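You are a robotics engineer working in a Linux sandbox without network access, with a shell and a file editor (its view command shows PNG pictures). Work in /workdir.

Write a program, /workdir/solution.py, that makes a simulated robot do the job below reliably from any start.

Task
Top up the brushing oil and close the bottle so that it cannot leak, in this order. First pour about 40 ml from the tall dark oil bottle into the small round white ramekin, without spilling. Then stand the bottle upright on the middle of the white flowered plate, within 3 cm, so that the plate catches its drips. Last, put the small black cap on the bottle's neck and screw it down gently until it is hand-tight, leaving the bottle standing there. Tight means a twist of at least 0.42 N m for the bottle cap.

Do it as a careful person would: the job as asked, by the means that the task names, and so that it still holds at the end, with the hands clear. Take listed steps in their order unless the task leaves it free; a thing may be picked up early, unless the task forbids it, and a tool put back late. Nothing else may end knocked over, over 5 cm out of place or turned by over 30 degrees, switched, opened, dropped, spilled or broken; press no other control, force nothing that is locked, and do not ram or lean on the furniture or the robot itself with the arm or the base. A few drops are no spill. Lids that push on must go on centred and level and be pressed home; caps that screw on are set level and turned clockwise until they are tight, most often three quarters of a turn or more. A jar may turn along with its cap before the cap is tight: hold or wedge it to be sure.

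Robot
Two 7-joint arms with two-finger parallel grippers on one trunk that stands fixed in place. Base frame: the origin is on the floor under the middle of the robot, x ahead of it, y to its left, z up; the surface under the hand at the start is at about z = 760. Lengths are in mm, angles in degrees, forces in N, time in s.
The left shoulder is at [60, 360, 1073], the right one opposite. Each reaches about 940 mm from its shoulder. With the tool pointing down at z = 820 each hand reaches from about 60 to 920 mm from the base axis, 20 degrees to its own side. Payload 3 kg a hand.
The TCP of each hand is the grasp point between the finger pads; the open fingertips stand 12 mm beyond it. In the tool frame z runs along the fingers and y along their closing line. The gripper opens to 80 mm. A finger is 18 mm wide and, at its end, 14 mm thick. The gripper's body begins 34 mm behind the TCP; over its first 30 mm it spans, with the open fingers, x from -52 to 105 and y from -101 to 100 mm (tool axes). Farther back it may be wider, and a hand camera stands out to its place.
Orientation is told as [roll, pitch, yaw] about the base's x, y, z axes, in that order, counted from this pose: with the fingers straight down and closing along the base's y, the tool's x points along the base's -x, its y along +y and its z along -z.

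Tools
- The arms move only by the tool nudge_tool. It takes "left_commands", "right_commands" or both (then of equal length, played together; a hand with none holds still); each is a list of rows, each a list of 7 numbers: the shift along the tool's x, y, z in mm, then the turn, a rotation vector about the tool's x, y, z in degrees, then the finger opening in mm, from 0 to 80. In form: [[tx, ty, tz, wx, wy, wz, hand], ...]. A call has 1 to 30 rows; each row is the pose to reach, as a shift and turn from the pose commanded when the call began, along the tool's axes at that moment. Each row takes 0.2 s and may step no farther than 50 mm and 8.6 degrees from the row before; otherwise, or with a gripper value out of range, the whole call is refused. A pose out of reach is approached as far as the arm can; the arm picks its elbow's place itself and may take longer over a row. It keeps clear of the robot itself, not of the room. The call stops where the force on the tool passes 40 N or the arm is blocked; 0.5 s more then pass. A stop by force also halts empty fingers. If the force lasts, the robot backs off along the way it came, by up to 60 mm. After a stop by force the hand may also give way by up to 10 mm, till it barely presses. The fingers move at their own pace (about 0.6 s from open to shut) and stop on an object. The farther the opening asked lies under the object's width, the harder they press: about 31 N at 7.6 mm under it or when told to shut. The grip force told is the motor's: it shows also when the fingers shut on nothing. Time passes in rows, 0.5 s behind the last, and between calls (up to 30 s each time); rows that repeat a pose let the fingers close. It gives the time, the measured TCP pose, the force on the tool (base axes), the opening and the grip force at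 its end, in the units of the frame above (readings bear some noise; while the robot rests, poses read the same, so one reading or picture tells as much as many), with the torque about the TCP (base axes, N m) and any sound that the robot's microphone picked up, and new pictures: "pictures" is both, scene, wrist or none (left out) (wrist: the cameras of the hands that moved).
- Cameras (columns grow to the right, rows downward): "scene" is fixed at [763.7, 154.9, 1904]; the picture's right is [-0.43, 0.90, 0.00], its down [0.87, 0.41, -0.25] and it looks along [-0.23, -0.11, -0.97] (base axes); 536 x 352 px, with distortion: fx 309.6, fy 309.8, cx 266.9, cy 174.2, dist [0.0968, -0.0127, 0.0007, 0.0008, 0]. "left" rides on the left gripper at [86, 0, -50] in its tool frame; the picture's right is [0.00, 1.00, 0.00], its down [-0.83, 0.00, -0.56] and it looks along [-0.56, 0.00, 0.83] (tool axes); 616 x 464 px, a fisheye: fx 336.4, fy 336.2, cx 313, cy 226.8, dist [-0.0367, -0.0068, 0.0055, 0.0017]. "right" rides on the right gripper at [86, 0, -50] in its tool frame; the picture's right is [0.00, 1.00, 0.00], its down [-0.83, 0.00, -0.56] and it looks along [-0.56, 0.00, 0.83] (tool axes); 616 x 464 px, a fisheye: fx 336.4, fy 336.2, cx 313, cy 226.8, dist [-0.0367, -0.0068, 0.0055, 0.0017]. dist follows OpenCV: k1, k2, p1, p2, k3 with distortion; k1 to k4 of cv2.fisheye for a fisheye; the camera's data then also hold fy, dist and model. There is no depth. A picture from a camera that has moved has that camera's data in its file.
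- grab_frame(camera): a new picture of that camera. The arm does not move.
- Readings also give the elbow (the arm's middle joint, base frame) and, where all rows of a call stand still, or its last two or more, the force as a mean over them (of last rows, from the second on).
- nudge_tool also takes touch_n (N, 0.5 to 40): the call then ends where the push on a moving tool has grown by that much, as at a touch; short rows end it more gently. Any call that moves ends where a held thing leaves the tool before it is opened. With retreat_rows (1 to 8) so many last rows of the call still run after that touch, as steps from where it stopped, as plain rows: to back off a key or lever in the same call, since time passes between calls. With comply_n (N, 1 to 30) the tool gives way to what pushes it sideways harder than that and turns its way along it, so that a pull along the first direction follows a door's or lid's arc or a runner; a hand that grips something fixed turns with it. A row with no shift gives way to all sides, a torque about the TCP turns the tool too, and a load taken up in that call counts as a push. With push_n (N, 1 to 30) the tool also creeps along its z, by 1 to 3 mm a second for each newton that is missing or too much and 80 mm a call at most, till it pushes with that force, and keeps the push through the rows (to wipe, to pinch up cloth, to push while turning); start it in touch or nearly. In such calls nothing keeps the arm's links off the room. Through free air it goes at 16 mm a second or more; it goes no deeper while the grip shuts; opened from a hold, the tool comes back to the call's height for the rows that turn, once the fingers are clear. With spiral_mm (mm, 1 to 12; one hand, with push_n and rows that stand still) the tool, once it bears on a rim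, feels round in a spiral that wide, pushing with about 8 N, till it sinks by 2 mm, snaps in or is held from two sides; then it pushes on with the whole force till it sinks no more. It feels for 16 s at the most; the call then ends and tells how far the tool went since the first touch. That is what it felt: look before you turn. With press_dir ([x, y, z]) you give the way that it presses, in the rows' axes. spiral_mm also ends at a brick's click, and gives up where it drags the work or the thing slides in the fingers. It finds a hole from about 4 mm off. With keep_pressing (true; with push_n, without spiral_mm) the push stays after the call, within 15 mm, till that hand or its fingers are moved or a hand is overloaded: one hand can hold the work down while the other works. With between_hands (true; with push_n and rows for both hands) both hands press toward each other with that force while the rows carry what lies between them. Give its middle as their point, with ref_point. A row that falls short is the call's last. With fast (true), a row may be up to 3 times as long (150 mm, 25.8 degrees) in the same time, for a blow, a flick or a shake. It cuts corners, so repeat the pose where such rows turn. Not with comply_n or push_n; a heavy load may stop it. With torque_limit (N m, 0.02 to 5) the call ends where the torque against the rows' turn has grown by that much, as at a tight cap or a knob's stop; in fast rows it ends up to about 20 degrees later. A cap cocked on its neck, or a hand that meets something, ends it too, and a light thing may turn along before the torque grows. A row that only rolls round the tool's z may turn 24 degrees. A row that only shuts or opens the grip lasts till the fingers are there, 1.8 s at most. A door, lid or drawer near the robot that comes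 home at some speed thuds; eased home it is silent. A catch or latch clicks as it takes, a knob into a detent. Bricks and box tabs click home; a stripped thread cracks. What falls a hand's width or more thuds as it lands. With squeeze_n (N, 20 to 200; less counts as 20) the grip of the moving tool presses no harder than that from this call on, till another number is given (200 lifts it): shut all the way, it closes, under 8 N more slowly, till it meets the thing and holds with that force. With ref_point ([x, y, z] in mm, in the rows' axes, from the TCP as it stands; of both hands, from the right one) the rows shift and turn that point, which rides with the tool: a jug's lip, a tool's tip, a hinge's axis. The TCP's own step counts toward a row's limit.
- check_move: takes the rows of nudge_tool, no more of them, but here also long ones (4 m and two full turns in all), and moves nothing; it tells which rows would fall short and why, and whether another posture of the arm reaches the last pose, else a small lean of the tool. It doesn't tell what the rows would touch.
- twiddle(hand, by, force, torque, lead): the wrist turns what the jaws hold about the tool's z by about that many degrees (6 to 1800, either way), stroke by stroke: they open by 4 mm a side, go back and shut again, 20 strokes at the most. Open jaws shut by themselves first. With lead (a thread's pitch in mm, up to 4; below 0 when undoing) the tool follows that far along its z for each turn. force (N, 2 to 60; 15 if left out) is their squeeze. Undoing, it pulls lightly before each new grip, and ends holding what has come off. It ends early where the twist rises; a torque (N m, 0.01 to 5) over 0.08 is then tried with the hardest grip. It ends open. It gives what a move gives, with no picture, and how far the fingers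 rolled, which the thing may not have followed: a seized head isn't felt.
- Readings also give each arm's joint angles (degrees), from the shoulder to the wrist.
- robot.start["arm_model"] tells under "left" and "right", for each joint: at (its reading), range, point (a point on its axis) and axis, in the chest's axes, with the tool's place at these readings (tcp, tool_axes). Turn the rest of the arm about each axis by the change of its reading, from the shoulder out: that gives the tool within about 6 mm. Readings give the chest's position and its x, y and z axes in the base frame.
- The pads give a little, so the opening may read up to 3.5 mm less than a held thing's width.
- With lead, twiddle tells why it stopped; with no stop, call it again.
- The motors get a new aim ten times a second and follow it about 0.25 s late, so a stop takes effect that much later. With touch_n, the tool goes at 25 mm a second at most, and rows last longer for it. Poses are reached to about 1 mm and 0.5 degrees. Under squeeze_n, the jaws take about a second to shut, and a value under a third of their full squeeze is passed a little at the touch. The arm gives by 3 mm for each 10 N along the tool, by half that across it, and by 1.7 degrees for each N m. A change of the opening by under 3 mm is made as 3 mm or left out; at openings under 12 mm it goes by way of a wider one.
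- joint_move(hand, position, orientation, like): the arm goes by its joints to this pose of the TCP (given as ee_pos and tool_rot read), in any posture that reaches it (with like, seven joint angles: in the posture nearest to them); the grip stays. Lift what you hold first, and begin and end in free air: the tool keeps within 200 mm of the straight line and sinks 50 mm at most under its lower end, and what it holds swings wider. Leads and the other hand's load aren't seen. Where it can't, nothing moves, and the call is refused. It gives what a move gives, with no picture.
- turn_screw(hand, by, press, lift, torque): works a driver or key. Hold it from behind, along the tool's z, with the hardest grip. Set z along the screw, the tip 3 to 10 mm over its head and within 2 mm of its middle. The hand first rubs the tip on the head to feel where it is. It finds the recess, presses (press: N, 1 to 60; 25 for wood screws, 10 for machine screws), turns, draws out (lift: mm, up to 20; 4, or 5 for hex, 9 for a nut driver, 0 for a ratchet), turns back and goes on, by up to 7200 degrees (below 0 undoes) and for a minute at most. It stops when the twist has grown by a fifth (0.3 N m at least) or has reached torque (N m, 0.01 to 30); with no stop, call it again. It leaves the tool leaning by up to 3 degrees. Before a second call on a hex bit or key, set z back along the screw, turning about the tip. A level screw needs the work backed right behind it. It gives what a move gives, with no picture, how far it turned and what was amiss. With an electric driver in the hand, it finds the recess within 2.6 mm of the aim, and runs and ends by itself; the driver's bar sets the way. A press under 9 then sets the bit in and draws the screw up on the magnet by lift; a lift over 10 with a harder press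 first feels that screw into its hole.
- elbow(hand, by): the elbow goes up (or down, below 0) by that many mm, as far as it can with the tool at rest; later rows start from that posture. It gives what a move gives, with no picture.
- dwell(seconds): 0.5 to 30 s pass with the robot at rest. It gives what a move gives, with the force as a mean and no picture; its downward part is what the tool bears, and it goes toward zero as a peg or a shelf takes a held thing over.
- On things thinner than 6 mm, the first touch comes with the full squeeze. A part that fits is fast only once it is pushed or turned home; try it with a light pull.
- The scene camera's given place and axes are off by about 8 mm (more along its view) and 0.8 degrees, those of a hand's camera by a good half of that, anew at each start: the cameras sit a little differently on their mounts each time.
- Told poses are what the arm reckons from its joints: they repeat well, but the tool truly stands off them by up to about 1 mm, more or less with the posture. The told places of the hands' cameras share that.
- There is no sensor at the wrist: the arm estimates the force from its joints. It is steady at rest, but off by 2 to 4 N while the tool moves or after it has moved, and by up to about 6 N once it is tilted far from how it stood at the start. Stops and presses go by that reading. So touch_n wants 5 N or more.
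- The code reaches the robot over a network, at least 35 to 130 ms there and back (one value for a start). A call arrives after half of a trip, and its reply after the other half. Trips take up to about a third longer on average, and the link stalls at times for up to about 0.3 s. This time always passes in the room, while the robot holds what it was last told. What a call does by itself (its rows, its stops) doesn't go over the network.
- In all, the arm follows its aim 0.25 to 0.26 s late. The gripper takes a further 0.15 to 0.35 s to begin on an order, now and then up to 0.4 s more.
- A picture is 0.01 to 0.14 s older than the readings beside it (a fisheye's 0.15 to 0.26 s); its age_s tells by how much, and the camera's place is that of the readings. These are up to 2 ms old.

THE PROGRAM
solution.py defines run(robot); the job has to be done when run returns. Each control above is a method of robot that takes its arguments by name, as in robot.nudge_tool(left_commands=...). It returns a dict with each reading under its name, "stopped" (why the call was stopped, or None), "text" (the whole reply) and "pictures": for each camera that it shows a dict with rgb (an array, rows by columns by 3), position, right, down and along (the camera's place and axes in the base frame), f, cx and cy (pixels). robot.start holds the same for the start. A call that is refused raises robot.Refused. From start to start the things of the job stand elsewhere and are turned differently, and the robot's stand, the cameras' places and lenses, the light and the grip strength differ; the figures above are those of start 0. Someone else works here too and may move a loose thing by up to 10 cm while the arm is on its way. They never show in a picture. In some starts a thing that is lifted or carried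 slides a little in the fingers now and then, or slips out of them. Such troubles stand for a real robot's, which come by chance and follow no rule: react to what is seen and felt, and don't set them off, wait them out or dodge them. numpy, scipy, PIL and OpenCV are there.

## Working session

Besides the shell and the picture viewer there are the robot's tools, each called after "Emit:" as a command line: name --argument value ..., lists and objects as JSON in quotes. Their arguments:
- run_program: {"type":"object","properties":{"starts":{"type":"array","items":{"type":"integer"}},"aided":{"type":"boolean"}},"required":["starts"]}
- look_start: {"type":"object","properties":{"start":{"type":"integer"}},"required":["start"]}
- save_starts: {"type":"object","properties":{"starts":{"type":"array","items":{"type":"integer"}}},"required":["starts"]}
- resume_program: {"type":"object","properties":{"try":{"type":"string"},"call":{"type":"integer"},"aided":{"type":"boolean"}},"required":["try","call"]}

Start 0 reads:
clock: 0.0
left_ee_pos: [472.5, 271.0, 1293.6]
left_tool_rot: [0.0, -0.1, -0.1]
left_contact_force: [0.0, 0.0, 0.0]
left_torque: [0.0, 0.0, 0.0]
left_gripper_width: 80.0
left_grasp_force: 0.1
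left_joint angles: [4.6, -22.7, 5.8, 109.4, 2.2, 93.2, 10.0]
left_elbow: [13.1, 354.9, 1396.0]
right_ee_pos: [568.5, -106.9, 1297.8]
right_tool_rot: [0.0, 0.0, 0.0]
right_contact_force: [0.0, 0.0, 0.0]
right_torque: [0.0, 0.0, 0.0]
right_gripper_width: 80.0
right_grasp_force: 0.0
right_joint angles: [21.8, 4.5, 5.0, 79.3, -0.4, 96.2, 26.7]
right_elbow: [157.1, -314.1, 1382.2]
chest position: [0.1, -0.1, 1072.9]
chest axes: [[1.0, -0.0002, 0.0], [0.0002, 1.0, 0.0], [0.0, 0.0, 1.0]]
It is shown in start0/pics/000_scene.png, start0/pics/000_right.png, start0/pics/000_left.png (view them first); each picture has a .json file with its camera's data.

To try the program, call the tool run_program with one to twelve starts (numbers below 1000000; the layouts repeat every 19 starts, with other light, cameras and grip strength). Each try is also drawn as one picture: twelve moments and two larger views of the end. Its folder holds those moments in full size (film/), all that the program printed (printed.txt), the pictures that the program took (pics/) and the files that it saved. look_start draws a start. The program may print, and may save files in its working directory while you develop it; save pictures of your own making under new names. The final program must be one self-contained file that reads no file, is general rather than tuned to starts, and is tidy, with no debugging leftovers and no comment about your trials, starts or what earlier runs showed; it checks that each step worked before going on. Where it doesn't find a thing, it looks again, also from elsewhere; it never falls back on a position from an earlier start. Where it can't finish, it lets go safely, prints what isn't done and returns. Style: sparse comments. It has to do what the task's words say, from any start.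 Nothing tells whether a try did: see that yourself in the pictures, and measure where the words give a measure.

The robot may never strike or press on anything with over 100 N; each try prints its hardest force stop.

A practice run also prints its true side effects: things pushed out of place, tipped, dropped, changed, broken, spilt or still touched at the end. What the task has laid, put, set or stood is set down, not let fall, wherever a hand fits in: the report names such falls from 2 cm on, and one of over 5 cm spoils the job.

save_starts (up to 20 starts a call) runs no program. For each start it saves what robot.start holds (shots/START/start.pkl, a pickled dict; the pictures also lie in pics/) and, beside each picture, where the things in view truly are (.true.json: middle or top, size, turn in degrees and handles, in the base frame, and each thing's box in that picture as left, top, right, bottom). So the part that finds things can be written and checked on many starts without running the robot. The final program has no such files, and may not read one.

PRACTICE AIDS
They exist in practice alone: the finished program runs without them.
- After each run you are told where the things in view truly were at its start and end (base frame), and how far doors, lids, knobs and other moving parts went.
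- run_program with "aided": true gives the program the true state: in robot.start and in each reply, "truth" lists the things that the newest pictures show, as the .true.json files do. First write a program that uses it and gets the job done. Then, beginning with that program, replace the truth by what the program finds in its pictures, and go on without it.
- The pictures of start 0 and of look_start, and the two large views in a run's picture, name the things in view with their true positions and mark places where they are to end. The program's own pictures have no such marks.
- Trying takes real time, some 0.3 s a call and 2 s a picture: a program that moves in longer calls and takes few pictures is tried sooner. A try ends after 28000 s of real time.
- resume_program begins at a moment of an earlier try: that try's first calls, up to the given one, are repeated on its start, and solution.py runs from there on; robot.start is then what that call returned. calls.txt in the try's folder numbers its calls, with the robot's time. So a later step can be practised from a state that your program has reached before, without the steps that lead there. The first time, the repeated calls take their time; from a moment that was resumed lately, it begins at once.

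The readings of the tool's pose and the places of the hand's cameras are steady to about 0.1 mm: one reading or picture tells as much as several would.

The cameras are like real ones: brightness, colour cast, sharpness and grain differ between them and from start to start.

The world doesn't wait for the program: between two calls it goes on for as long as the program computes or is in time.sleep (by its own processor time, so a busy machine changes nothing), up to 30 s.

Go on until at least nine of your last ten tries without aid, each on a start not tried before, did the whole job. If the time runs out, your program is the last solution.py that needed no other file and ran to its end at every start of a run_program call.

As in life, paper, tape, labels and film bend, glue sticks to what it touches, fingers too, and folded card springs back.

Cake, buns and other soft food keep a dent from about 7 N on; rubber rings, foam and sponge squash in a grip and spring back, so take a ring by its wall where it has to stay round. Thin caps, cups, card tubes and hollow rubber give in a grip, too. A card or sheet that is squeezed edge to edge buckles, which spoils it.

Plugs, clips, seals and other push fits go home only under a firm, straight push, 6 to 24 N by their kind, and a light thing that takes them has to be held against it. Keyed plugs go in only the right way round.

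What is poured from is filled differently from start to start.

```bash
cd /workdir && ls -laR . | head -50 && cat start0/pics/*.json && nproc && free -g && python3 -c "import cv2, numpy, scipy; print(cv2.__version__, numpy.__version__, scipy.__version__)"; pip list 2>/dev/null
```

```text
.:
total 16
drwxr-xr-x  4 agent agent 4096 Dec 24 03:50 .
drwxr-xr-x 22 root  root  4096 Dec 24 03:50 ..
drwxr-xr-x  2 agent agent 4096 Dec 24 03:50 pics
drwxr-xr-x  3 agent agent 4096 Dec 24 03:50 start0

./pics:
total 8
drwxr-xr-x 2 agent agent 4096 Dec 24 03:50 .
drwxr-xr-x 4 agent agent 4096 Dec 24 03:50 ..

./start0:
total 12
drwxr-xr-x 3 agent agent 4096 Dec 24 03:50 .
drwxr-xr-x 4 agent agent 4096 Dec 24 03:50 ..
drwxr-xr-x 2 agent agent 4096 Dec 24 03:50 pics

./start0/pics:
total 1072
drwxr-xr-x 2 agent agent   4096 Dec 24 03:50 .
drwxr-xr-x 3 agent agent   4096 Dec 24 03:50 ..
-rw-r--r-- 1 agent agent    272 Jan  1  1970 000_left.json
-rw-r--r-- 1 agent agent 367895 Jan  1  1970 000_left.png
-rw-r--r-- 1 agent agent    272 Jan  1  1970 000_right.json
-rw-r--r-- 1 agent agent 428622 Jan  1  1970 000_right.png
-rw-r--r-- 1 agent agent    272 Jan  1  1970 000_scene.json
-rw-r--r-- 1 agent agent 276011 Jan  1  1970 000_scene.png
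{"position": [386.6, 270.4, 1344.4], "right": [0.0009, 1.0, -0.0005], "down": [0.8257, -0.0005, 0.5642], "along": [0.5642, -0.0009, -0.8257], "f": 336.4, "cx": 313.0, "cy": 226.8, "fy": 336.2, "dist": [-0.0367, -0.0068, 0.0055, 0.0017], "model": "fisheye", "age_s": 0.199}{"position": [482.4, -105.8, 1347.9], "right": [0.0002, 1.0, -0.0004], "down": [0.8268, 0.0001, 0.5625], "along": [0.5625, -0.0005, -0.8268], "f": 336.4, "cx": 313.0, "cy": 226.8, "fy": 336.2, "dist": [-0.0367, -0.0068, 0.0055, 0.0017], "model": "fisheye", "age_s": 0.192}{"position": [763.7, 154.9, 1904.0], "right": [-0.4271, 0.9042, 0.0], "down": [0.8743, 0.413, -0.2549], "along": [-0.2305, -0.1089, -0.967], "f": 309.6, "cx": 266.9, "cy": 174.2, "fy": 309.8, "dist": [0.0968, -0.0127, 0.0007, 0.0008, 0], "model": "radial", "age_s": 0.101}2
               total        used        free      shared  buff/cache   available
Mem:               3           0           3           0           0           3
Swap:              0           0           0
4.12.0 2.3.5 1.16.1
```

View /workdir/start0/pics/000_scene.png

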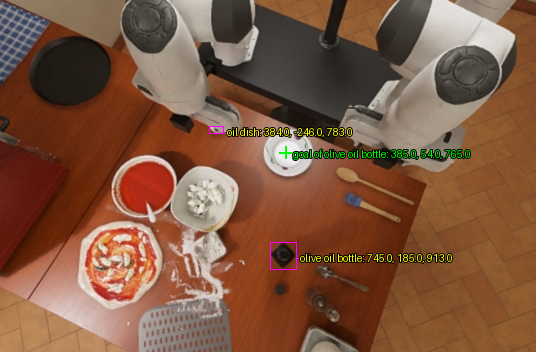

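View /workdir/start0/pics/000_right.png

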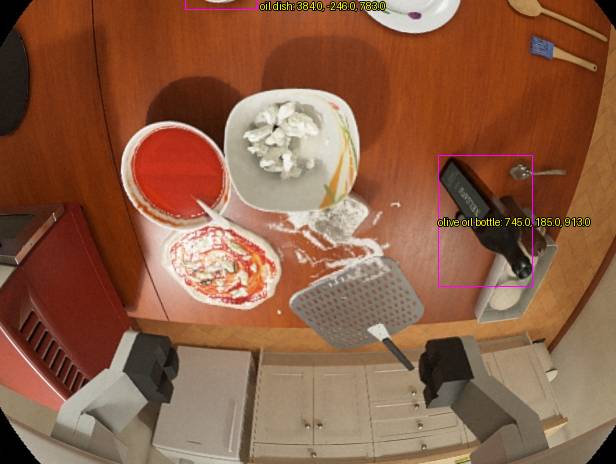

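View /workdir/start0/pics/000_left.png

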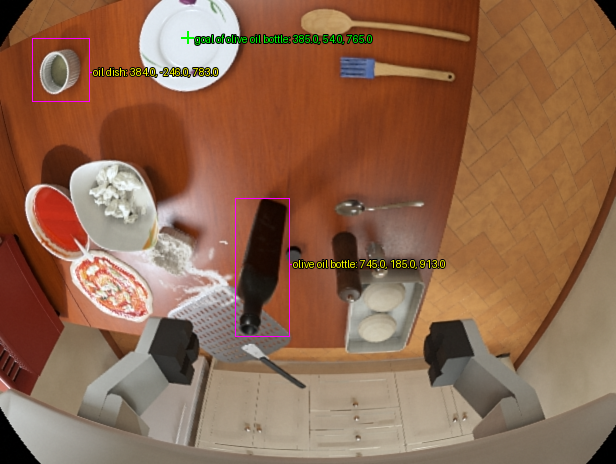

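Emit:
save_starts --starts '[0,1,2,3,4,5,6,7,8,9,10,11,12,13,14,15,16,17,18,19]'

```text
shots/0: start.pkl, pics/000_scene.true.json, pics/000_right.true.json, pics/000_left.true.json
shots/1: start.pkl, pics/000_scene.true.json, pics/000_right.true.json, pics/000_left.true.json
shots/2: start.pkl, pics/000_scene.true.json, pics/000_right.true.json, pics/000_left.true.json
shots/3: start.pkl, pics/000_scene.true.json, pics/000_right.true.json, pics/000_left.true.json
shots/4: start.pkl, pics/000_scene.true.json, pics/000_right.true.json, pics/000_left.true.json
shots/5: start.pkl, pics/000_scene.true.json, pics/000_right.true.json, pics/000_left.true.json
shots/6: start.pkl, pics/000_scene.true.json, pics/000_right.true.json, pics/000_left.true.json
shots/7: start.pkl, pics/000_scene.true.json, pics/000_right.true.json, pics/000_left.true.json
shots/8: start.pkl, pics/000_scene.true.json, pics/000_right.true.json, pics/000_left.true.json
shots/9: start.pkl, pics/000_scene.true.json, pics/000_right.true.json, pics/000_left.true.json
shots/10: start.pkl, pics/000_scene.true.json, pics/000_right.true.json, pics/000_left.true.json
shots/11: start.pkl, pics/000_scene.true.json, pics/000_right.true.json, pics/000_left.true.json
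shots/12: start.pkl, pics/000_scene.true.json, pics/000_right.true.json, pics/000_left.true.json
shots/13: start.pkl, pics/000_scene.true.json, pics/000_right.true.json, pics/000_left.true.json
shots/14: start.pkl, pics/000_scene.true.json, pics/000_right.true.json, pics/000_left.true.json
shots/15: start.pkl, pics/000_scene.true.json, pics/000_right.true.json, pics/000_left.true.json
shots/16: start.pkl, pics/000_scene.true.json, pics/000_right.true.json, pics/000_left.true.json
shots/17: start.pkl, pics/000_scene.true.json, pics/000_right.true.json, pics/000_left.true.json
shots/18: start.pkl, pics/000_scene.true.json, pics/000_right.true.json, pics/000_left.true.json
shots/19: start.pkl, pics/000_scene.true.json, pics/000_right.true.json, pics/000_left.true.json
```

```bash
cd /workdir && ls shots/0 shots/0/pics && for c in scene left right; do cat shots/0/pics/000_$c.true.json; echo; done; python3 -c "
import pickle, numpy as np
d=pickle.load(open('shots/0/start.pkl','rb'))
for k,v in d.items():
    if k=='pictures':
        for c,p in v.items():
            print(c,{a:(b if a!='rgb' else b.shape) for a,b in p.items()})
    else: print(k,':',repr(v))
"
```

```text
shots/0:
pics
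start.pkl

shots/0/pics:
000_left.json
000_left.png
000_left.true.json
000_right.json
000_right.png
000_right.true.json
000_scene.json
000_scene.png
000_scene.true.json
{"time_s": 0.0, "things": [{"name": "olive oil bottle", "centre": [745.0, 185.0, 913.0], "size": [58.0, 58.0, 306.0], "yaw": -22.0, "tilt": 0, "foot_top_z": [760.0, 1066.0], "box": [270, 242, 296, 269]}, {"name": "oil dish", "centre": [384.0, -246.0, 783.0], "size": [90.0, 88.0, 46.0], "yaw": 65.0, "tilt": 0, "foot_top_z": [760.0, 806.0], "box": [209, 126, 223, 133]}, {"name": "plate", "top": [385.0, 54.0, 765.0], "size": [85.0, 85.0], "yaw": -171.0}]}
{"time_s": 0.0, "things": [{"name": "olive oil bottle", "centre": [745.0, 185.0, 913.0], "size": [58.0, 58.0, 306.0], "yaw": -22.0, "tilt": 0, "foot_top_z": [760.0, 1066.0], "box": [235, 198, 289, 336]}, {"name": "oil dish", "centre": [384.0, -246.0, 783.0], "size": [90.0, 88.0, 46.0], "yaw": 65.0, "tilt": 0, "foot_top_z": [760.0, 806.0], "box": [32, 38, 89, 101]}, {"name": "plate", "top": [385.0, 54.0, 765.0], "size": [85.0, 85.0], "yaw": -171.0}]}
{"time_s": 0.0, "things": [{"name": "olive oil bottle", "centre": [745.0, 185.0, 913.0], "size": [58.0, 58.0, 306.0], "yaw": -22.0, "tilt": 0, "foot_top_z": [760.0, 1066.0], "box": [438, 155, 532, 286]}, {"name": "oil dish", "centre": [384.0, -246.0, 783.0], "size": [90.0, 88.0, 46.0], "yaw": 65.0, "tilt": 0, "foot_top_z": [760.0, 806.0], "box": [185, -52, 256, 9]}, {"name": "plate", "top": [385.0, 54.0, 765.0], "size": [85.0, 85.0], "yaw": -171.0}]}
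stopped : None
text : 'clock: 0.0\nleft_ee_pos: [472.5, 271.0, 1293.6]\nleft_tool_rot: [0.0, -0.1, -0.1]\nleft_contact_force: [0.0, 0.0, 0.0]\nleft_torque: [0.0, 0.0, 0.0]\nleft_gripper_width: 80.0\nleft_grasp_force: 0.1\nleft_joint angles: [4.6, -22.7, 5.8, 109.4, 2.2, 93.2, 10.0]\nleft_elbow: [13.1, 354.9, 1396.0]\nright_ee_pos: [568.5, -106.9, 1297.8]\nright_tool_rot: [0.0, 0.0, 0.0]\nright_contact_force: [0.0, 0.0, 0.0]\nright_torque: [0.0, 0.0, 0.0]\nright_gripper_width: 80.0\nright_grasp_force: 0.0\nright_joint angles: [21.8, 4.5, 5.0, 79.3, -0.4, 96.2, 26.7]\nright_elbow: [157.1, -314.1, 1382.2]\nchest position: [0.1, -0.1, 1072.9]\nchest axes: [[1.0, -0.0002, 0.0], [0.0002, 1.0, 0.0], [0.0, 0.0, 1.0]]'
clock : 0.0
left_ee_pos : [472.5, 271.0, 1293.6]
left_tool_rot : [0.0, -0.1, -0.1]
left_contact_force : [0.0, 0.0, 0.0]
left_torque : [0.0, 0.0, 0.0]
left_gripper_width : 80.0
left_grasp_force : 0.1
left_joint angles : [4.6, -22.7, 5.8, 109.4, 2.2, 93.2, 10.0]
left_elbow : [13.1, 354.9, 1396.0]
right_ee_pos : [568.5, -106.9, 1297.8]
right_tool_rot : [0.0, 0.0, 0.0]
right_contact_force : [0.0, 0.0, 0.0]
right_torque : [0.0, 0.0, 0.0]
right_gripper_width : 80.0
right_grasp_force : 0.0
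right_joint angles : [21.8, 4.5, 5.0, 79.3, -0.4, 96.2, 26.7]
right_elbow : [157.1, -314.1, 1382.2]
chest position : [0.1, -0.1, 1072.9]
chest axes : [[1.0, -0.0002, 0.0], [0.0002, 1.0, 0.0], [0.0, 0.0, 1.0]]
scene {'position': array([ 763.7,  154.9, 1904. ]), 'right': array([-0.4271,  0.9042,  0.    ]), 'down': array([ 0.8743,  0.413 , -0.2549]), 'along': array([-0.2305, -0.1089, -0.967 ]), 'f': 309.6, 'cx': 266.9, 'cy': 174.2, 'fy': 309.8, 'dist': array([ 0.0968, -0.0127,  0.0007,  0.0008,  0.    ]), 'model': 'radial', 'age_s': 0.101, 'rgb': (352, 536, 3)}
right {'position': array([ 482.4, -105.8, 1347.9]), 'right': array([ 2.e-04,  1.e+00, -4.e-04]), 'down': array([8.268e-01, 1.000e-04, 5.625e-01]), 'along': array([ 5.625e-01, -5.000e-04, -8.268e-01]), 'f': 336.4, 'cx': 313.0, 'cy': 226.8, 'fy': 336.2, 'dist': array([-0.0367, -0.0068,  0.0055,  0.0017]), 'model': 'fisheye', 'age_s': 0.192, 'rgb': (464, 616, 3)}
left {'position': array([ 386.6,  270.4, 1344.4]), 'right': array([ 9.e-04,  1.e+00, -5.e-04]), 'down': array([ 8.257e-01, -5.000e-04,  5.642e-01]), 'along': array([ 0.5642, -0.0009, -0.8257]), 'f': 336.4, 'cx': 313.0, 'cy': 226.8, 'fy': 336.2, 'dist': array([-0.0367, -0.0068,  0.0055,  0.0017]), 'model': 'fisheye', 'age_s': 0.199, 'rgb': (464, 616, 3)}
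arm_model : {'left': {'at': [4.55, -22.73, 5.79, 109.36, 2.22, 93.17, 9.96], 'range': [[-164.0, 164.0], [-99.0, 99.0], [-164.0, 164.0], [6.0, 174.0], [-164.0, 164.0], [-33.0, 179.0], [-209.0, 119.0]], 'point': [[60.0, 360.0, 0.0], [60.0, 360.0, 0.0], [-61.7, 369.7, 291.5], [13.1, 355.4, 323.2], [385.5, 286.3, 427.3], [385.5, 286.3, 427.3], [472.3, 271.0, 320.5]], 'axis': [[0.0, 0.0, -1.0], [0.0794, 0.9968, 0.0], [0.3851, -0.0307, -0.9223], [0.1717, 0.9844, 0.039], [-0.9832, 0.1737, -0.0569], [0.174, 0.9847, 0.0003], [-0.0016, 0.0, 1.0]], 'slides': [False, False, False, False, False, False, False], 'tcp': [472.4, 271.0, 220.5], 'tool_axes': [[-1.0, 0.001, -0.0016], [0.001, 1.0, 0.0], [0.0016, 0.0, -1.0]]}, 'right': {'at': [21.78, 4.54, 5.0, 79.31, -0.39, 96.19, 26.74], 'range': [[-164.0, 164.0], [-99.0, 99.0], [-164.0, 164.0], [6.0, 174.0], [-164.0, 164.0], [-33.0, 179.0], [-209.0, 119.0]], 'point': [[60.0, -360.0, 0.0], [60.0, -360.0, 0.0], [83.2, -350.7, 315.0], [156.6, -313.7, 308.5], [490.0, -146.5, 431.8], [490.0, -146.5, 431.8], [568.5, -106.9, 324.7]], 'axis': [[0.0, 0.0, 1.0], [-0.371, 0.9286, 0.0], [0.0734, 0.0293, 0.9969], [-0.4503, 0.8928, 0.0069], [0.888, 0.4471, 0.1074], [-0.4497, 0.8932, 0.0001], [-0.0004, -0.0001, -1.0]], 'slides': [False, False, False, False, False, False, False], 'tcp': [568.5, -106.9, 224.7], 'tool_axes': [[-1.0, 0.0003, 0.0004], [0.0003, 1.0, -0.0001], [-0.0004, -0.0001, -1.0]]}}
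```

```bash
cd /workdir && mkdir -p tmp && python3 -c "
import cv2, numpy as np
for cam in ['scene','left','right']:
  for k in range(2):
    ims=[]
    for s in range(k*10,k*10+10):
        im=cv2.imread(f'shots/{s}/pics/000_{cam}.png'); cv2.putText(im,str(s),(5,25),0,0.9,(0,255,0),2); ims.append(im)
    ims+= [np.zeros_like(ims[0])]*2
    cv2.imwrite(f'tmp/{cam}{k}.png',np.vstack([np.hstack(ims[i:i+3]) for i in range(0,12,3)]))
"; python3 -m pip list 2>/dev/null | head -50; python3 --version; python3 -c "import torch" ; python3 -c "import sklearn"; python3 -c "import matplotlib"; which gcc g++
```

```text
Python 3.13.15Traceback (most recent call last):
  File "<string>", line 1, in <module>
    import torch
ModuleNotFoundError: No module named 'torch'
Traceback (most recent call last):
  File "<string>", line 1, in <module>
    import sklearn
ModuleNotFoundError: No module named 'sklearn'
Traceback (most recent call last):
  File "<string>", line 1, in <module>
    import matplotlib
ModuleNotFoundError: No module named 'matplotlib'
which: no gcc in (/usr/local/sbin:/usr/local/bin:/usr/sbin:/usr/bin:/sbin:/bin)
which: no g++ in (/usr/local/sbin:/usr/local/bin:/usr/sbin:/usr/bin:/sbin:/bin)
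```

View /workdir/tmp/scene0.png

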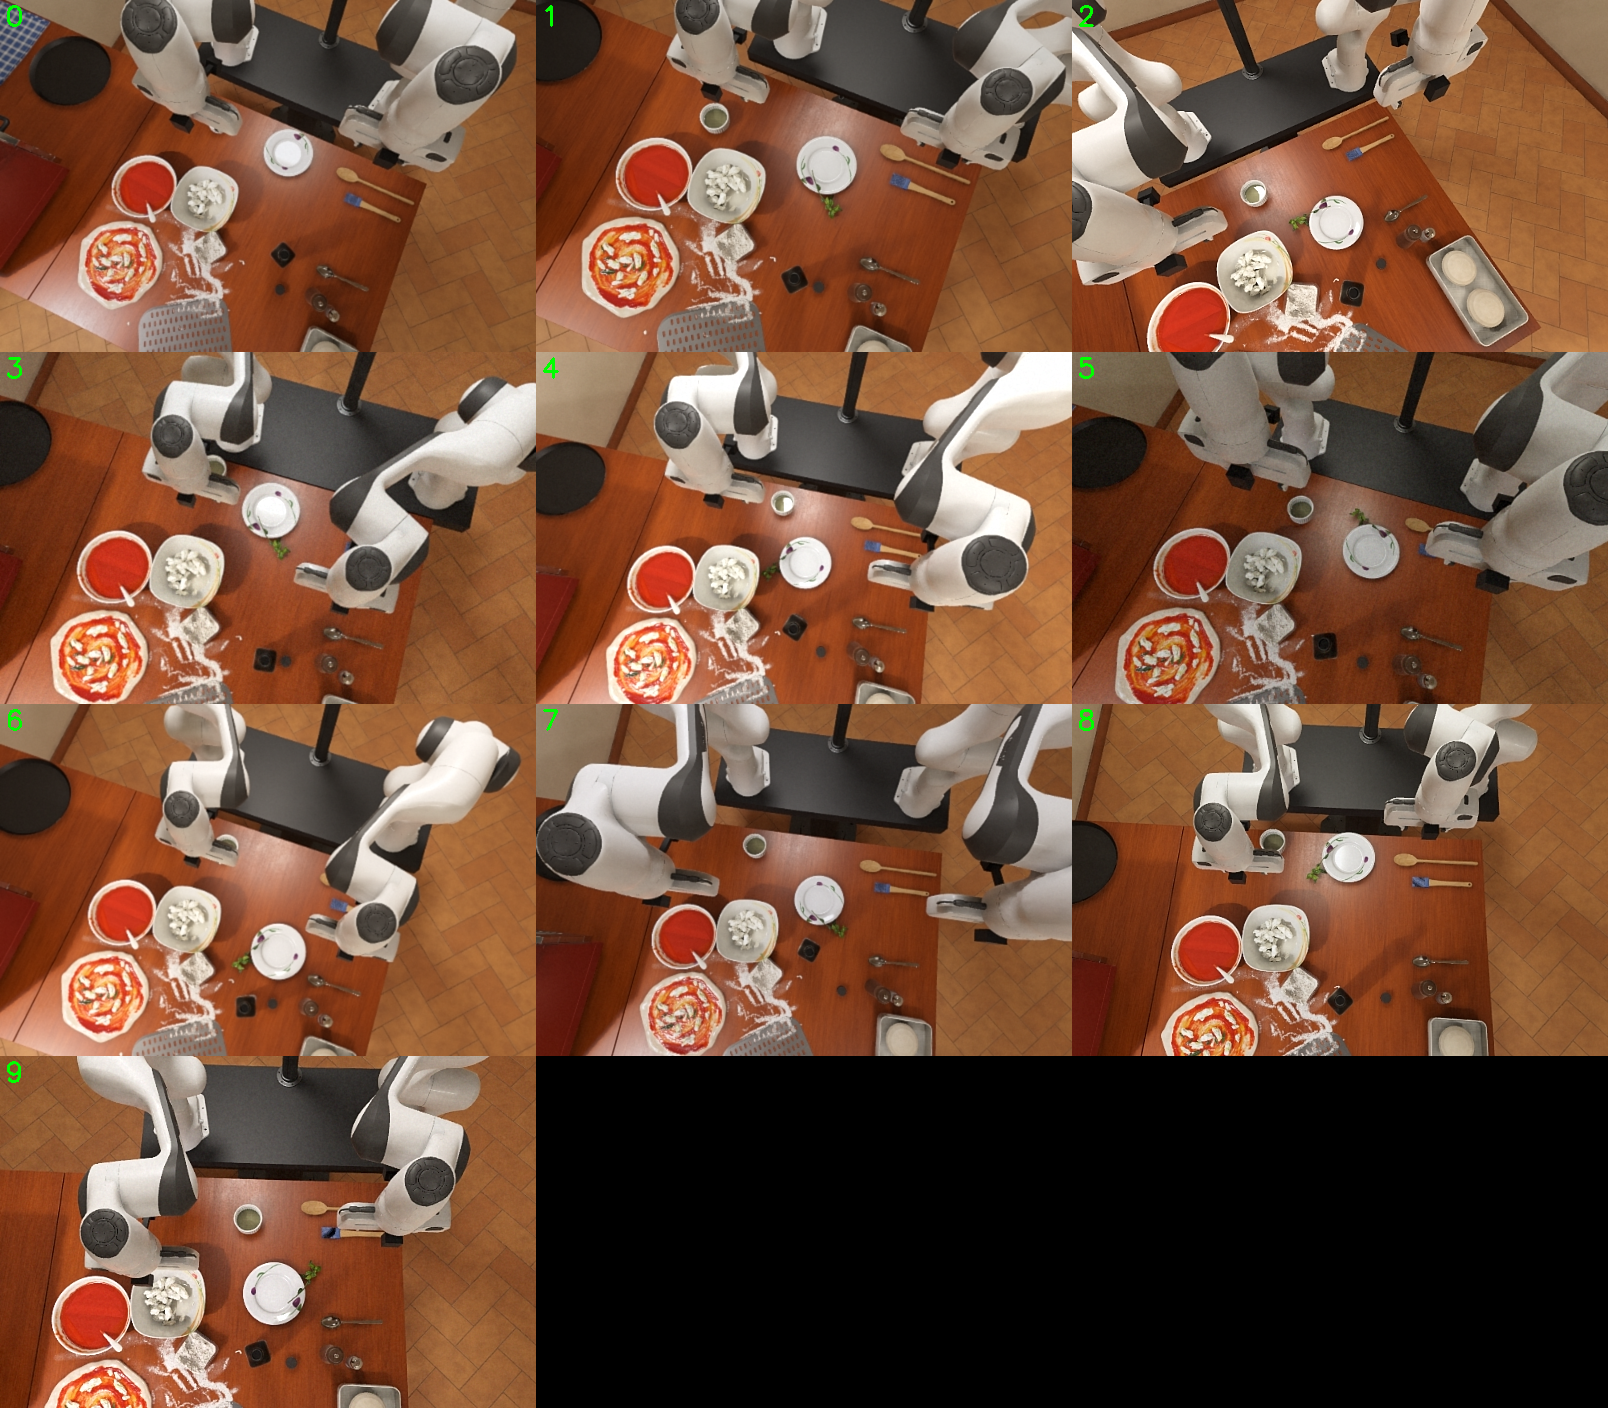

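View /workdir/tmp/scene1.png

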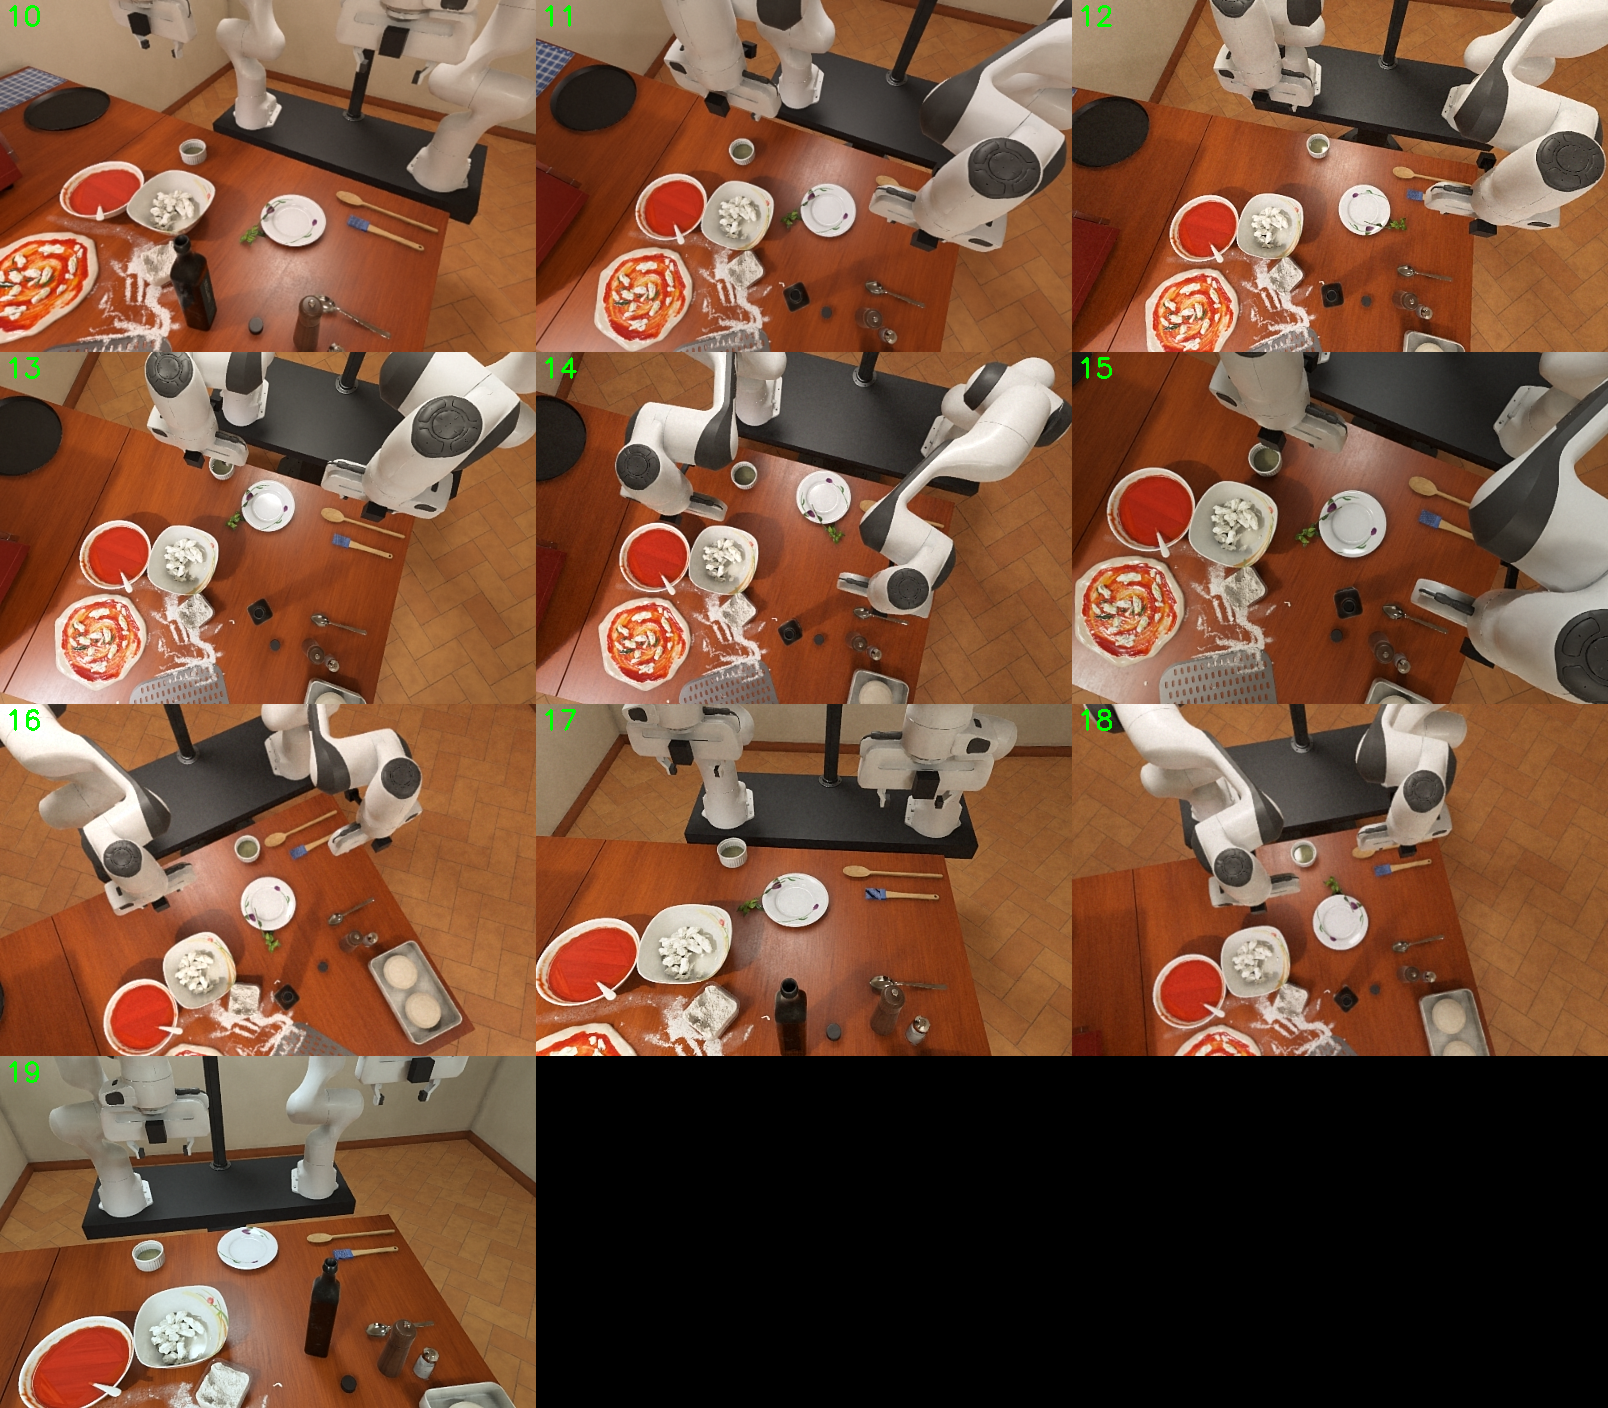

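```bash
cd /workdir && python3 -c "
import json,pickle,numpy as np
for s in range(20):
    th={}
    for c in ['scene','left','right']:
        for t in json.load(open(f'shots/{s}/pics/000_{c}.true.json'))['things']: th[t['name']]=t
    d=pickle.load(open(f'shots/{s}/start.pkl','rb'))
    print(s, ' | '.join(f\"{n} {t.get('centre',t.get('top'))} {t['size']} {t['yaw']}\" for n,t in sorted(th.items())))
    print('    ',d['left_ee_pos'],d['left_tool_rot'],d['right_ee_pos'],d['right_tool_rot'],d['chest position'],d['pictures']['scene']['position'],d['pictures']['scene']['f'],d['pictures']['left']['f'],d['pictures']['left']['rgb'].shape, np.round(d['pictures']['left']['position']-d['left_ee_pos'],1), d['pictures']['left']['along'])
"
```

```text
0 oil dish [384.0, -246.0, 783.0] [90.0, 88.0, 46.0] 65.0 | olive oil bottle [745.0, 185.0, 913.0] [58.0, 58.0, 306.0] -22.0 | plate [385.0, 54.0, 765.0] [85.0, 85.0] -171.0
     [472.5, 271.0, 1293.6] [0.0, -0.1, -0.1] [568.5, -106.9, 1297.8] [0.0, 0.0, 0.0] [0.1, -0.1, 1072.9] [ 763.7  154.9 1904. ] 309.6 336.4 (464, 616, 3) [-85.9  -0.6  50.8] [ 0.5642 -0.0009 -0.8257]
1 oil dish [440.0, -475.0, 783.0] [90.0, 88.0, 46.0] 171.0 | olive oil bottle [811.0, -42.0, 913.0] [58.0, 58.0, 306.0] 139.0 | plate [442.0, -88.0, 765.0] [85.0, 85.0] -10.0
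     [463.5, 143.7, 1296.0] [0.0, -0.1, 0.0] [504.7, -329.4, 1273.6] [0.0, 0.1, 0.0] [-0.1, -0.0, 1073.1] [ 835.9  -28.3 2203.6] 464.3 336.4 (464, 616, 3) [-86.4   0.4  50.8] [ 0.5632 -0.0012 -0.8263]
2 mozzarella piece [670.0, -293.0, 787.0] [33.0, 40.0, 20.0] -174.0 | oil dish [380.0, -202.0, 783.0] [90.0, 88.0, 46.0] 36.0 | olive oil bottle [832.0, -59.0, 913.0] [58.0, 58.0, 306.0] -128.0 | plate [606.0, 11.0, 765.0] [85.0, 85.0] -155.0 | square bowl [634.0, -285.0, 804.0] [216.0, 216.0, 88.0] -90.0
     [547.5, 231.3, 1302.5] [-0.1, 0.0, 0.0] [603.9, -320.4, 1226.7] [-0.1, -0.1, 0.1] [-0.1, 0.1, 1072.9] [ 822.7  -97.  1848.1] 305.2 336.4 (464, 616, 3) [-86.8  -0.8  51.2] [ 5.610e-01 -4.000e-04 -8.278e-01]
3 oil dish [228.0, -378.0, 783.0] [90.0, 88.0, 46.0] 108.0 | olive oil bottle [761.0, -32.0, 913.0] [58.0, 58.0, 306.0] 8.0 | plate [304.0, -152.0, 765.0] [85.0, 85.0] -9.0
     [576.1, 78.1, 1267.7] [0.0, 0.1, -0.1] [452.9, -283.8, 1264.5] [0.0, 0.0, 0.0] [-0.0, 0.0, 1072.9] [ 738.6  -26.9 2257. ] 464.3 336.4 (464, 616, 3) [-86.7   0.7  51.4] [ 0.5608  0.0009 -0.8279]
4 basil sprig [545.0, -135.0, 785.0] [88.0, 148.0, 63.0] -107.0 | mozzarella piece [597.0, -335.0, 784.0] [33.0, 41.0, 16.0] -98.0 | oil dish [311.0, -171.0, 783.0] [90.0, 88.0, 46.0] 83.0 | olive oil bottle [735.0, -17.0, 913.0] [58.0, 58.0, 306.0] -110.0 | pepper mill [770.0, 190.0, 850.0] [56.0, 56.0, 180.0] -90.0 | plate [516.0, -37.0, 765.0] [85.0, 85.0] -100.0 | square bowl [634.0, -285.0, 804.0] [216.0, 216.0, 88.0] -90.0
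     [584.8, 212.7, 1228.2] [0.0, 0.1, -0.1] [462.1, -241.6, 1198.3] [0.0, 0.0, -0.1] [-0.0, -0.1, 1072.9] [ 693.8   14.1 1873.1] 298.1 336.4 (464, 616, 3) [-85.7  -0.6  51.1] [ 5.613e-01  3.000e-04 -8.276e-01]
5 oil dish [345.0, -260.0, 783.0] [90.0, 88.0, 46.0] -157.0 | olive oil bottle [748.0, -31.0, 913.0] [58.0, 58.0, 306.0] 23.0 | plate [412.0, 14.0, 765.0] [85.0, 85.0] 176.0
     [557.0, 193.2, 1271.0] [0.1, 0.0, -0.1] [516.0, -227.6, 1292.6] [-0.1, 0.0, 0.0] [-0.1, -0.0, 1073.0] [7.8000e+02 1.1000e+00 1.8217e+03] 325.6 336.4 (464, 616, 3) [-86.7  -0.7  51.4] [ 5.628e-01  2.000e-04 -8.266e-01]
6 mozzarella piece [603.0, -242.0, 791.0] [32.0, 16.0, 16.0] -92.0 | oil dish [336.0, -211.0, 783.0] [90.0, 88.0, 46.0] -105.0 | olive oil bottle [828.0, 52.0, 913.0] [58.0, 58.0, 306.0] 111.0 | pepper mill [770.0, 240.0, 850.0] [56.0, 56.0, 180.0] -90.0 | plate [628.0, 92.0, 765.0] [85.0, 85.0] -91.0 | square bowl [634.0, -235.0, 804.0] [216.0, 216.0, 88.0] -90.0
     [592.3, 231.7, 1241.9] [0.0, 0.0, 0.2] [496.5, -178.5, 1215.7] [0.0, 0.0, 0.0] [-0.1, -0.2, 1073.0] [ 757.7   90.  2246.1] 412.7 336.4 (464, 616, 3) [-86.3  -0.6  51.1] [ 0.5628  0.0009 -0.8266]
7 oil dish [356.0, -272.0, 783.0] [90.0, 88.0, 46.0] -60.0 | olive oil bottle [717.0, -12.0, 913.0] [58.0, 58.0, 306.0] 69.0 | plate [533.0, 7.0, 765.0] [85.0, 85.0] 3.0
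     [586.0, 286.4, 1299.7] [0.0, 0.0, 0.0] [605.1, -316.9, 1284.1] [0.0, -0.1, 0.0] [-0.0, -0.1, 1073.0] [ 671.6  -39.7 1911.3] 289.0 336.4 (464, 616, 3) [-86.8   0.5  51.1] [ 5.638e-01 -8.000e-04 -8.258e-01]
8 mozzarella piece [675.0, -339.0, 785.0] [33.0, 24.0, 21.0] -95.0 | oil dish [334.0, -337.0, 783.0] [90.0, 88.0, 46.0] 130.0 | olive oil bottle [873.0, -68.0, 913.0] [58.0, 58.0, 306.0] -44.0 | plate [372.0, -63.0, 765.0] [85.0, 85.0] -97.0 | square bowl [684.0, -285.0, 804.0] [216.0, 216.0, 88.0] -90.0
     [471.7, 111.8, 1288.5] [0.0, 0.0, 0.0] [577.5, -317.4, 1220.2] [0.3, 0.1, -0.4] [0.0, -0.1, 1072.8] [ 902.5  -66.8 2231.1] 429.2 336.4 (464, 616, 3) [-85.7   0.8  51. ] [ 5.616e-01  3.000e-04 -8.274e-01]
9 oil dish [370.0, -117.0, 783.0] [90.0, 88.0, 46.0] -163.0 | olive oil bottle [773.0, -65.0, 913.0] [58.0, 58.0, 306.0] 21.0 | plate [598.0, -28.0, 765.0] [85.0, 85.0] 84.0
     [503.9, 189.4, 1280.9] [0.0, 0.0, -0.1] [594.3, -278.4, 1268.8] [0.0, -0.1, 0.0] [0.0, 0.0, 1073.0] [ 749.1  -37.1 2210.2] 464.3 336.4 (464, 616, 3) [-85.6   0.8  50.9] [ 0.5627 -0.001  -0.8267]
10 mozzarella piece [603.0, -292.0, 791.0] [32.0, 16.0, 16.0] -92.0 | oil dish [386.0, -412.0, 783.0] [90.0, 88.0, 46.0] 13.0 | olive oil bottle [840.0, -42.0, 913.0] [58.0, 58.0, 306.0] -166.0 | plate [485.0, 25.0, 765.0] [85.0, 85.0] -74.0 | square bowl [634.0, -285.0, 804.0] [216.0, 216.0, 88.0] -90.0
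     [495.1, 181.6, 1286.5] [0.0, 0.0, 0.0] [517.9, -321.2, 1227.8] [0.0, 0.0, 0.1] [-0.1, -0.1, 1073.1] [1082.   263.7 1575.4] 341.8 336.4 (464, 616, 3) [-85.8   0.7  51. ] [ 0.5622 -0.001  -0.827 ]
11 oil dish [403.0, -442.0, 783.0] [90.0, 88.0, 46.0] -42.0 | olive oil bottle [797.0, -65.0, 913.0] [58.0, 58.0, 306.0] 45.0 | pepper mill [770.0, 140.0, 850.0] [56.0, 56.0, 180.0] -90.0 | plate [494.0, -72.0, 765.0] [85.0, 85.0] -93.0
     [601.5, 113.2, 1234.9] [0.0, 0.0, 0.0] [515.1, -305.1, 1293.7] [0.1, 0.1, -0.1] [-0.0, -0.1, 1073.0] [ 815.8  -41.1 1835.5] 317.1 336.4 (464, 616, 3) [-86.7   0.2  51.1] [ 0.5623  0.0009 -0.827 ]
12 oil dish [334.0, -206.0, 783.0] [90.0, 88.0, 46.0] -173.0 | olive oil bottle [851.0, -31.0, 913.0] [58.0, 58.0, 306.0] 112.0 | plate [547.0, 19.0, 765.0] [85.0, 85.0] 40.0
     [635.6, 214.6, 1253.9] [0.0, 0.0, 0.0] [456.7, -256.5, 1249.9] [0.1, 0.0, 0.0] [0.0, 0.1, 1072.9] [ 833.8  -22.6 1867.8] 300.6 336.4 (464, 616, 3) [-85.7  -0.2  51.2] [ 5.610e-01 -1.000e-04 -8.278e-01]
13 basil sprig [462.0, -222.0, 786.0] [88.0, 148.0, 63.0] -92.0 | mozzarella piece [632.0, -344.0, 794.0] [36.0, 41.0, 14.0] -80.0 | oil dish [322.0, -341.0, 783.0] [90.0, 88.0, 46.0] 40.0 | olive oil bottle [757.0, -46.0, 913.0] [58.0, 58.0, 306.0] 48.0 | plate [409.0, -137.0, 765.0] [85.0, 85.0] -84.0
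     [475.7, 95.6, 1278.9] [0.0, 0.1, 0.0] [450.0, -270.1, 1196.8] [0.0, 0.0, 0.0] [0.0, -0.1, 1072.9] [ 716.4  -28.  1911.4] 324.6 336.4 (464, 616, 3) [-86.6   0.3  51. ] [ 0.5623  0.0009 -0.8269]
14 oil dish [331.0, -313.0, 783.0] [90.0, 88.0, 46.0] 126.0 | olive oil bottle [790.0, -16.0, 913.0] [58.0, 58.0, 306.0] -135.0 | pepper mill [770.0, 190.0, 850.0] [56.0, 56.0, 180.0] -90.0 | plate [330.0, -28.0, 765.0] [85.0, 85.0] -6.0
     [633.4, 158.9, 1225.0] [-0.1, 0.0, 0.0] [566.3, -311.4, 1300.7] [0.0, -0.1, 0.0] [0.0, 0.1, 1072.9] [ 707.6   -3.3 2243. ] 431.9 336.4 (464, 616, 3) [-86.1   1.1  51.2] [ 0.5628 -0.0025 -0.8266]
15 oil dish [430.0, -299.0, 783.0] [90.0, 88.0, 46.0] -10.0 | olive oil bottle [699.0, 67.0, 913.0] [58.0, 58.0, 306.0] -53.0 | plate [500.0, 0.0, 765.0] [85.0, 85.0] -90.0
     [627.4, 228.7, 1261.7] [0.0, 0.0, 0.0] [462.2, -147.8, 1228.7] [0.0, 0.0, 0.0] [0.1, -0.1, 1073.0] [ 655.4   42.8 1855.9] 381.2 336.4 (464, 616, 3) [-86.8   0.4  51.2] [ 0.5612 -0.001  -0.8277]
16 mozzarella piece [625.0, -339.0, 785.0] [33.0, 24.0, 21.0] -95.0 | oil dish [314.0, 33.0, 783.0] [90.0, 88.0, 46.0] 12.0 | olive oil bottle [833.0, -80.0, 913.0] [58.0, 58.0, 306.0] 14.0 | plate [525.0, 12.0, 765.0] [85.0, 85.0] -60.0 | square bowl [634.0, -285.0, 804.0] [216.0, 216.0, 88.0] -90.0
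     [594.4, 238.6, 1283.5] [0.0, 0.0, 0.0] [477.7, -260.5, 1197.9] [-0.1, 0.0, 0.0] [-0.1, 0.1, 1073.0] [ 834.3 -126.2 2233.2] 426.3 336.4 (464, 616, 3) [-86.4   0.8  51.3] [ 0.5607  0.0015 -0.8281]
17 basil sprig [448.0, -188.0, 785.0] [88.0, 148.0, 63.0] -120.0 | mozzarella piece [584.0, -369.0, 795.0] [27.0, 41.0, 15.0] -87.0 | oil dish [280.0, -297.0, 783.0] [90.0, 88.0, 46.0] -174.0 | olive oil bottle [827.0, -59.0, 913.0] [58.0, 58.0, 306.0] 3.0 | plate [441.0, -86.0, 765.0] [85.0, 85.0] -113.0
     [545.4, 137.4, 1231.1] [0.0, 0.0, -0.1] [447.2, -277.5, 1208.9] [0.0, 0.0, -0.1] [-0.1, 0.1, 1073.0] [1091.5  -13.6 1679.1] 382.7 336.4 (464, 616, 3) [-85.2  -0.2  51.5] [ 0.5616 -0.0025 -0.8275]
18 mozzarella piece [582.0, -295.0, 794.0] [36.0, 41.0, 14.0] -80.0 | oil dish [292.0, -72.0, 783.0] [90.0, 88.0, 46.0] -68.0 | olive oil bottle [800.0, -24.0, 913.0] [58.0, 58.0, 306.0] -148.0 | plate [556.0, 10.0, 765.0] [85.0, 85.0] 143.0
     [457.5, 161.5, 1296.5] [0.0, -0.1, -0.1] [506.2, -185.5, 1220.1] [0.0, 0.1, 0.0] [-0.2, -0.1, 1073.0] [ 730.6  -44.1 2248.9] 421.2 336.4 (464, 616, 3) [-87.    0.7  50.9] [ 5.643e-01 -3.000e-04 -8.257e-01]
19 mozzarella piece [647.0, -185.0, 784.0] [33.0, 41.0, 16.0] -98.0 | oil dish [384.0, -246.0, 783.0] [90.0, 88.0, 46.0] 65.0 | olive oil bottle [745.0, 185.0, 913.0] [58.0, 58.0, 306.0] -22.0 | plate [385.0, 54.0, 765.0] [85.0, 85.0] -171.0 | square bowl [684.0, -135.0, 804.0] [216.0, 216.0, 88.0] -90.0
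     [525.2, 365.0, 1293.7] [0.0, 0.0, 0.0] [502.9, -124.4, 1200.7] [0.0, 0.1, -0.1] [-0.0, -0.1, 1072.9] [1220.   -19.4 1590. ] 370.1 336.4 (464, 616, 3) [-85.7  -0.3  51.3] [ 0.5627 -0.     -0.8267]
```

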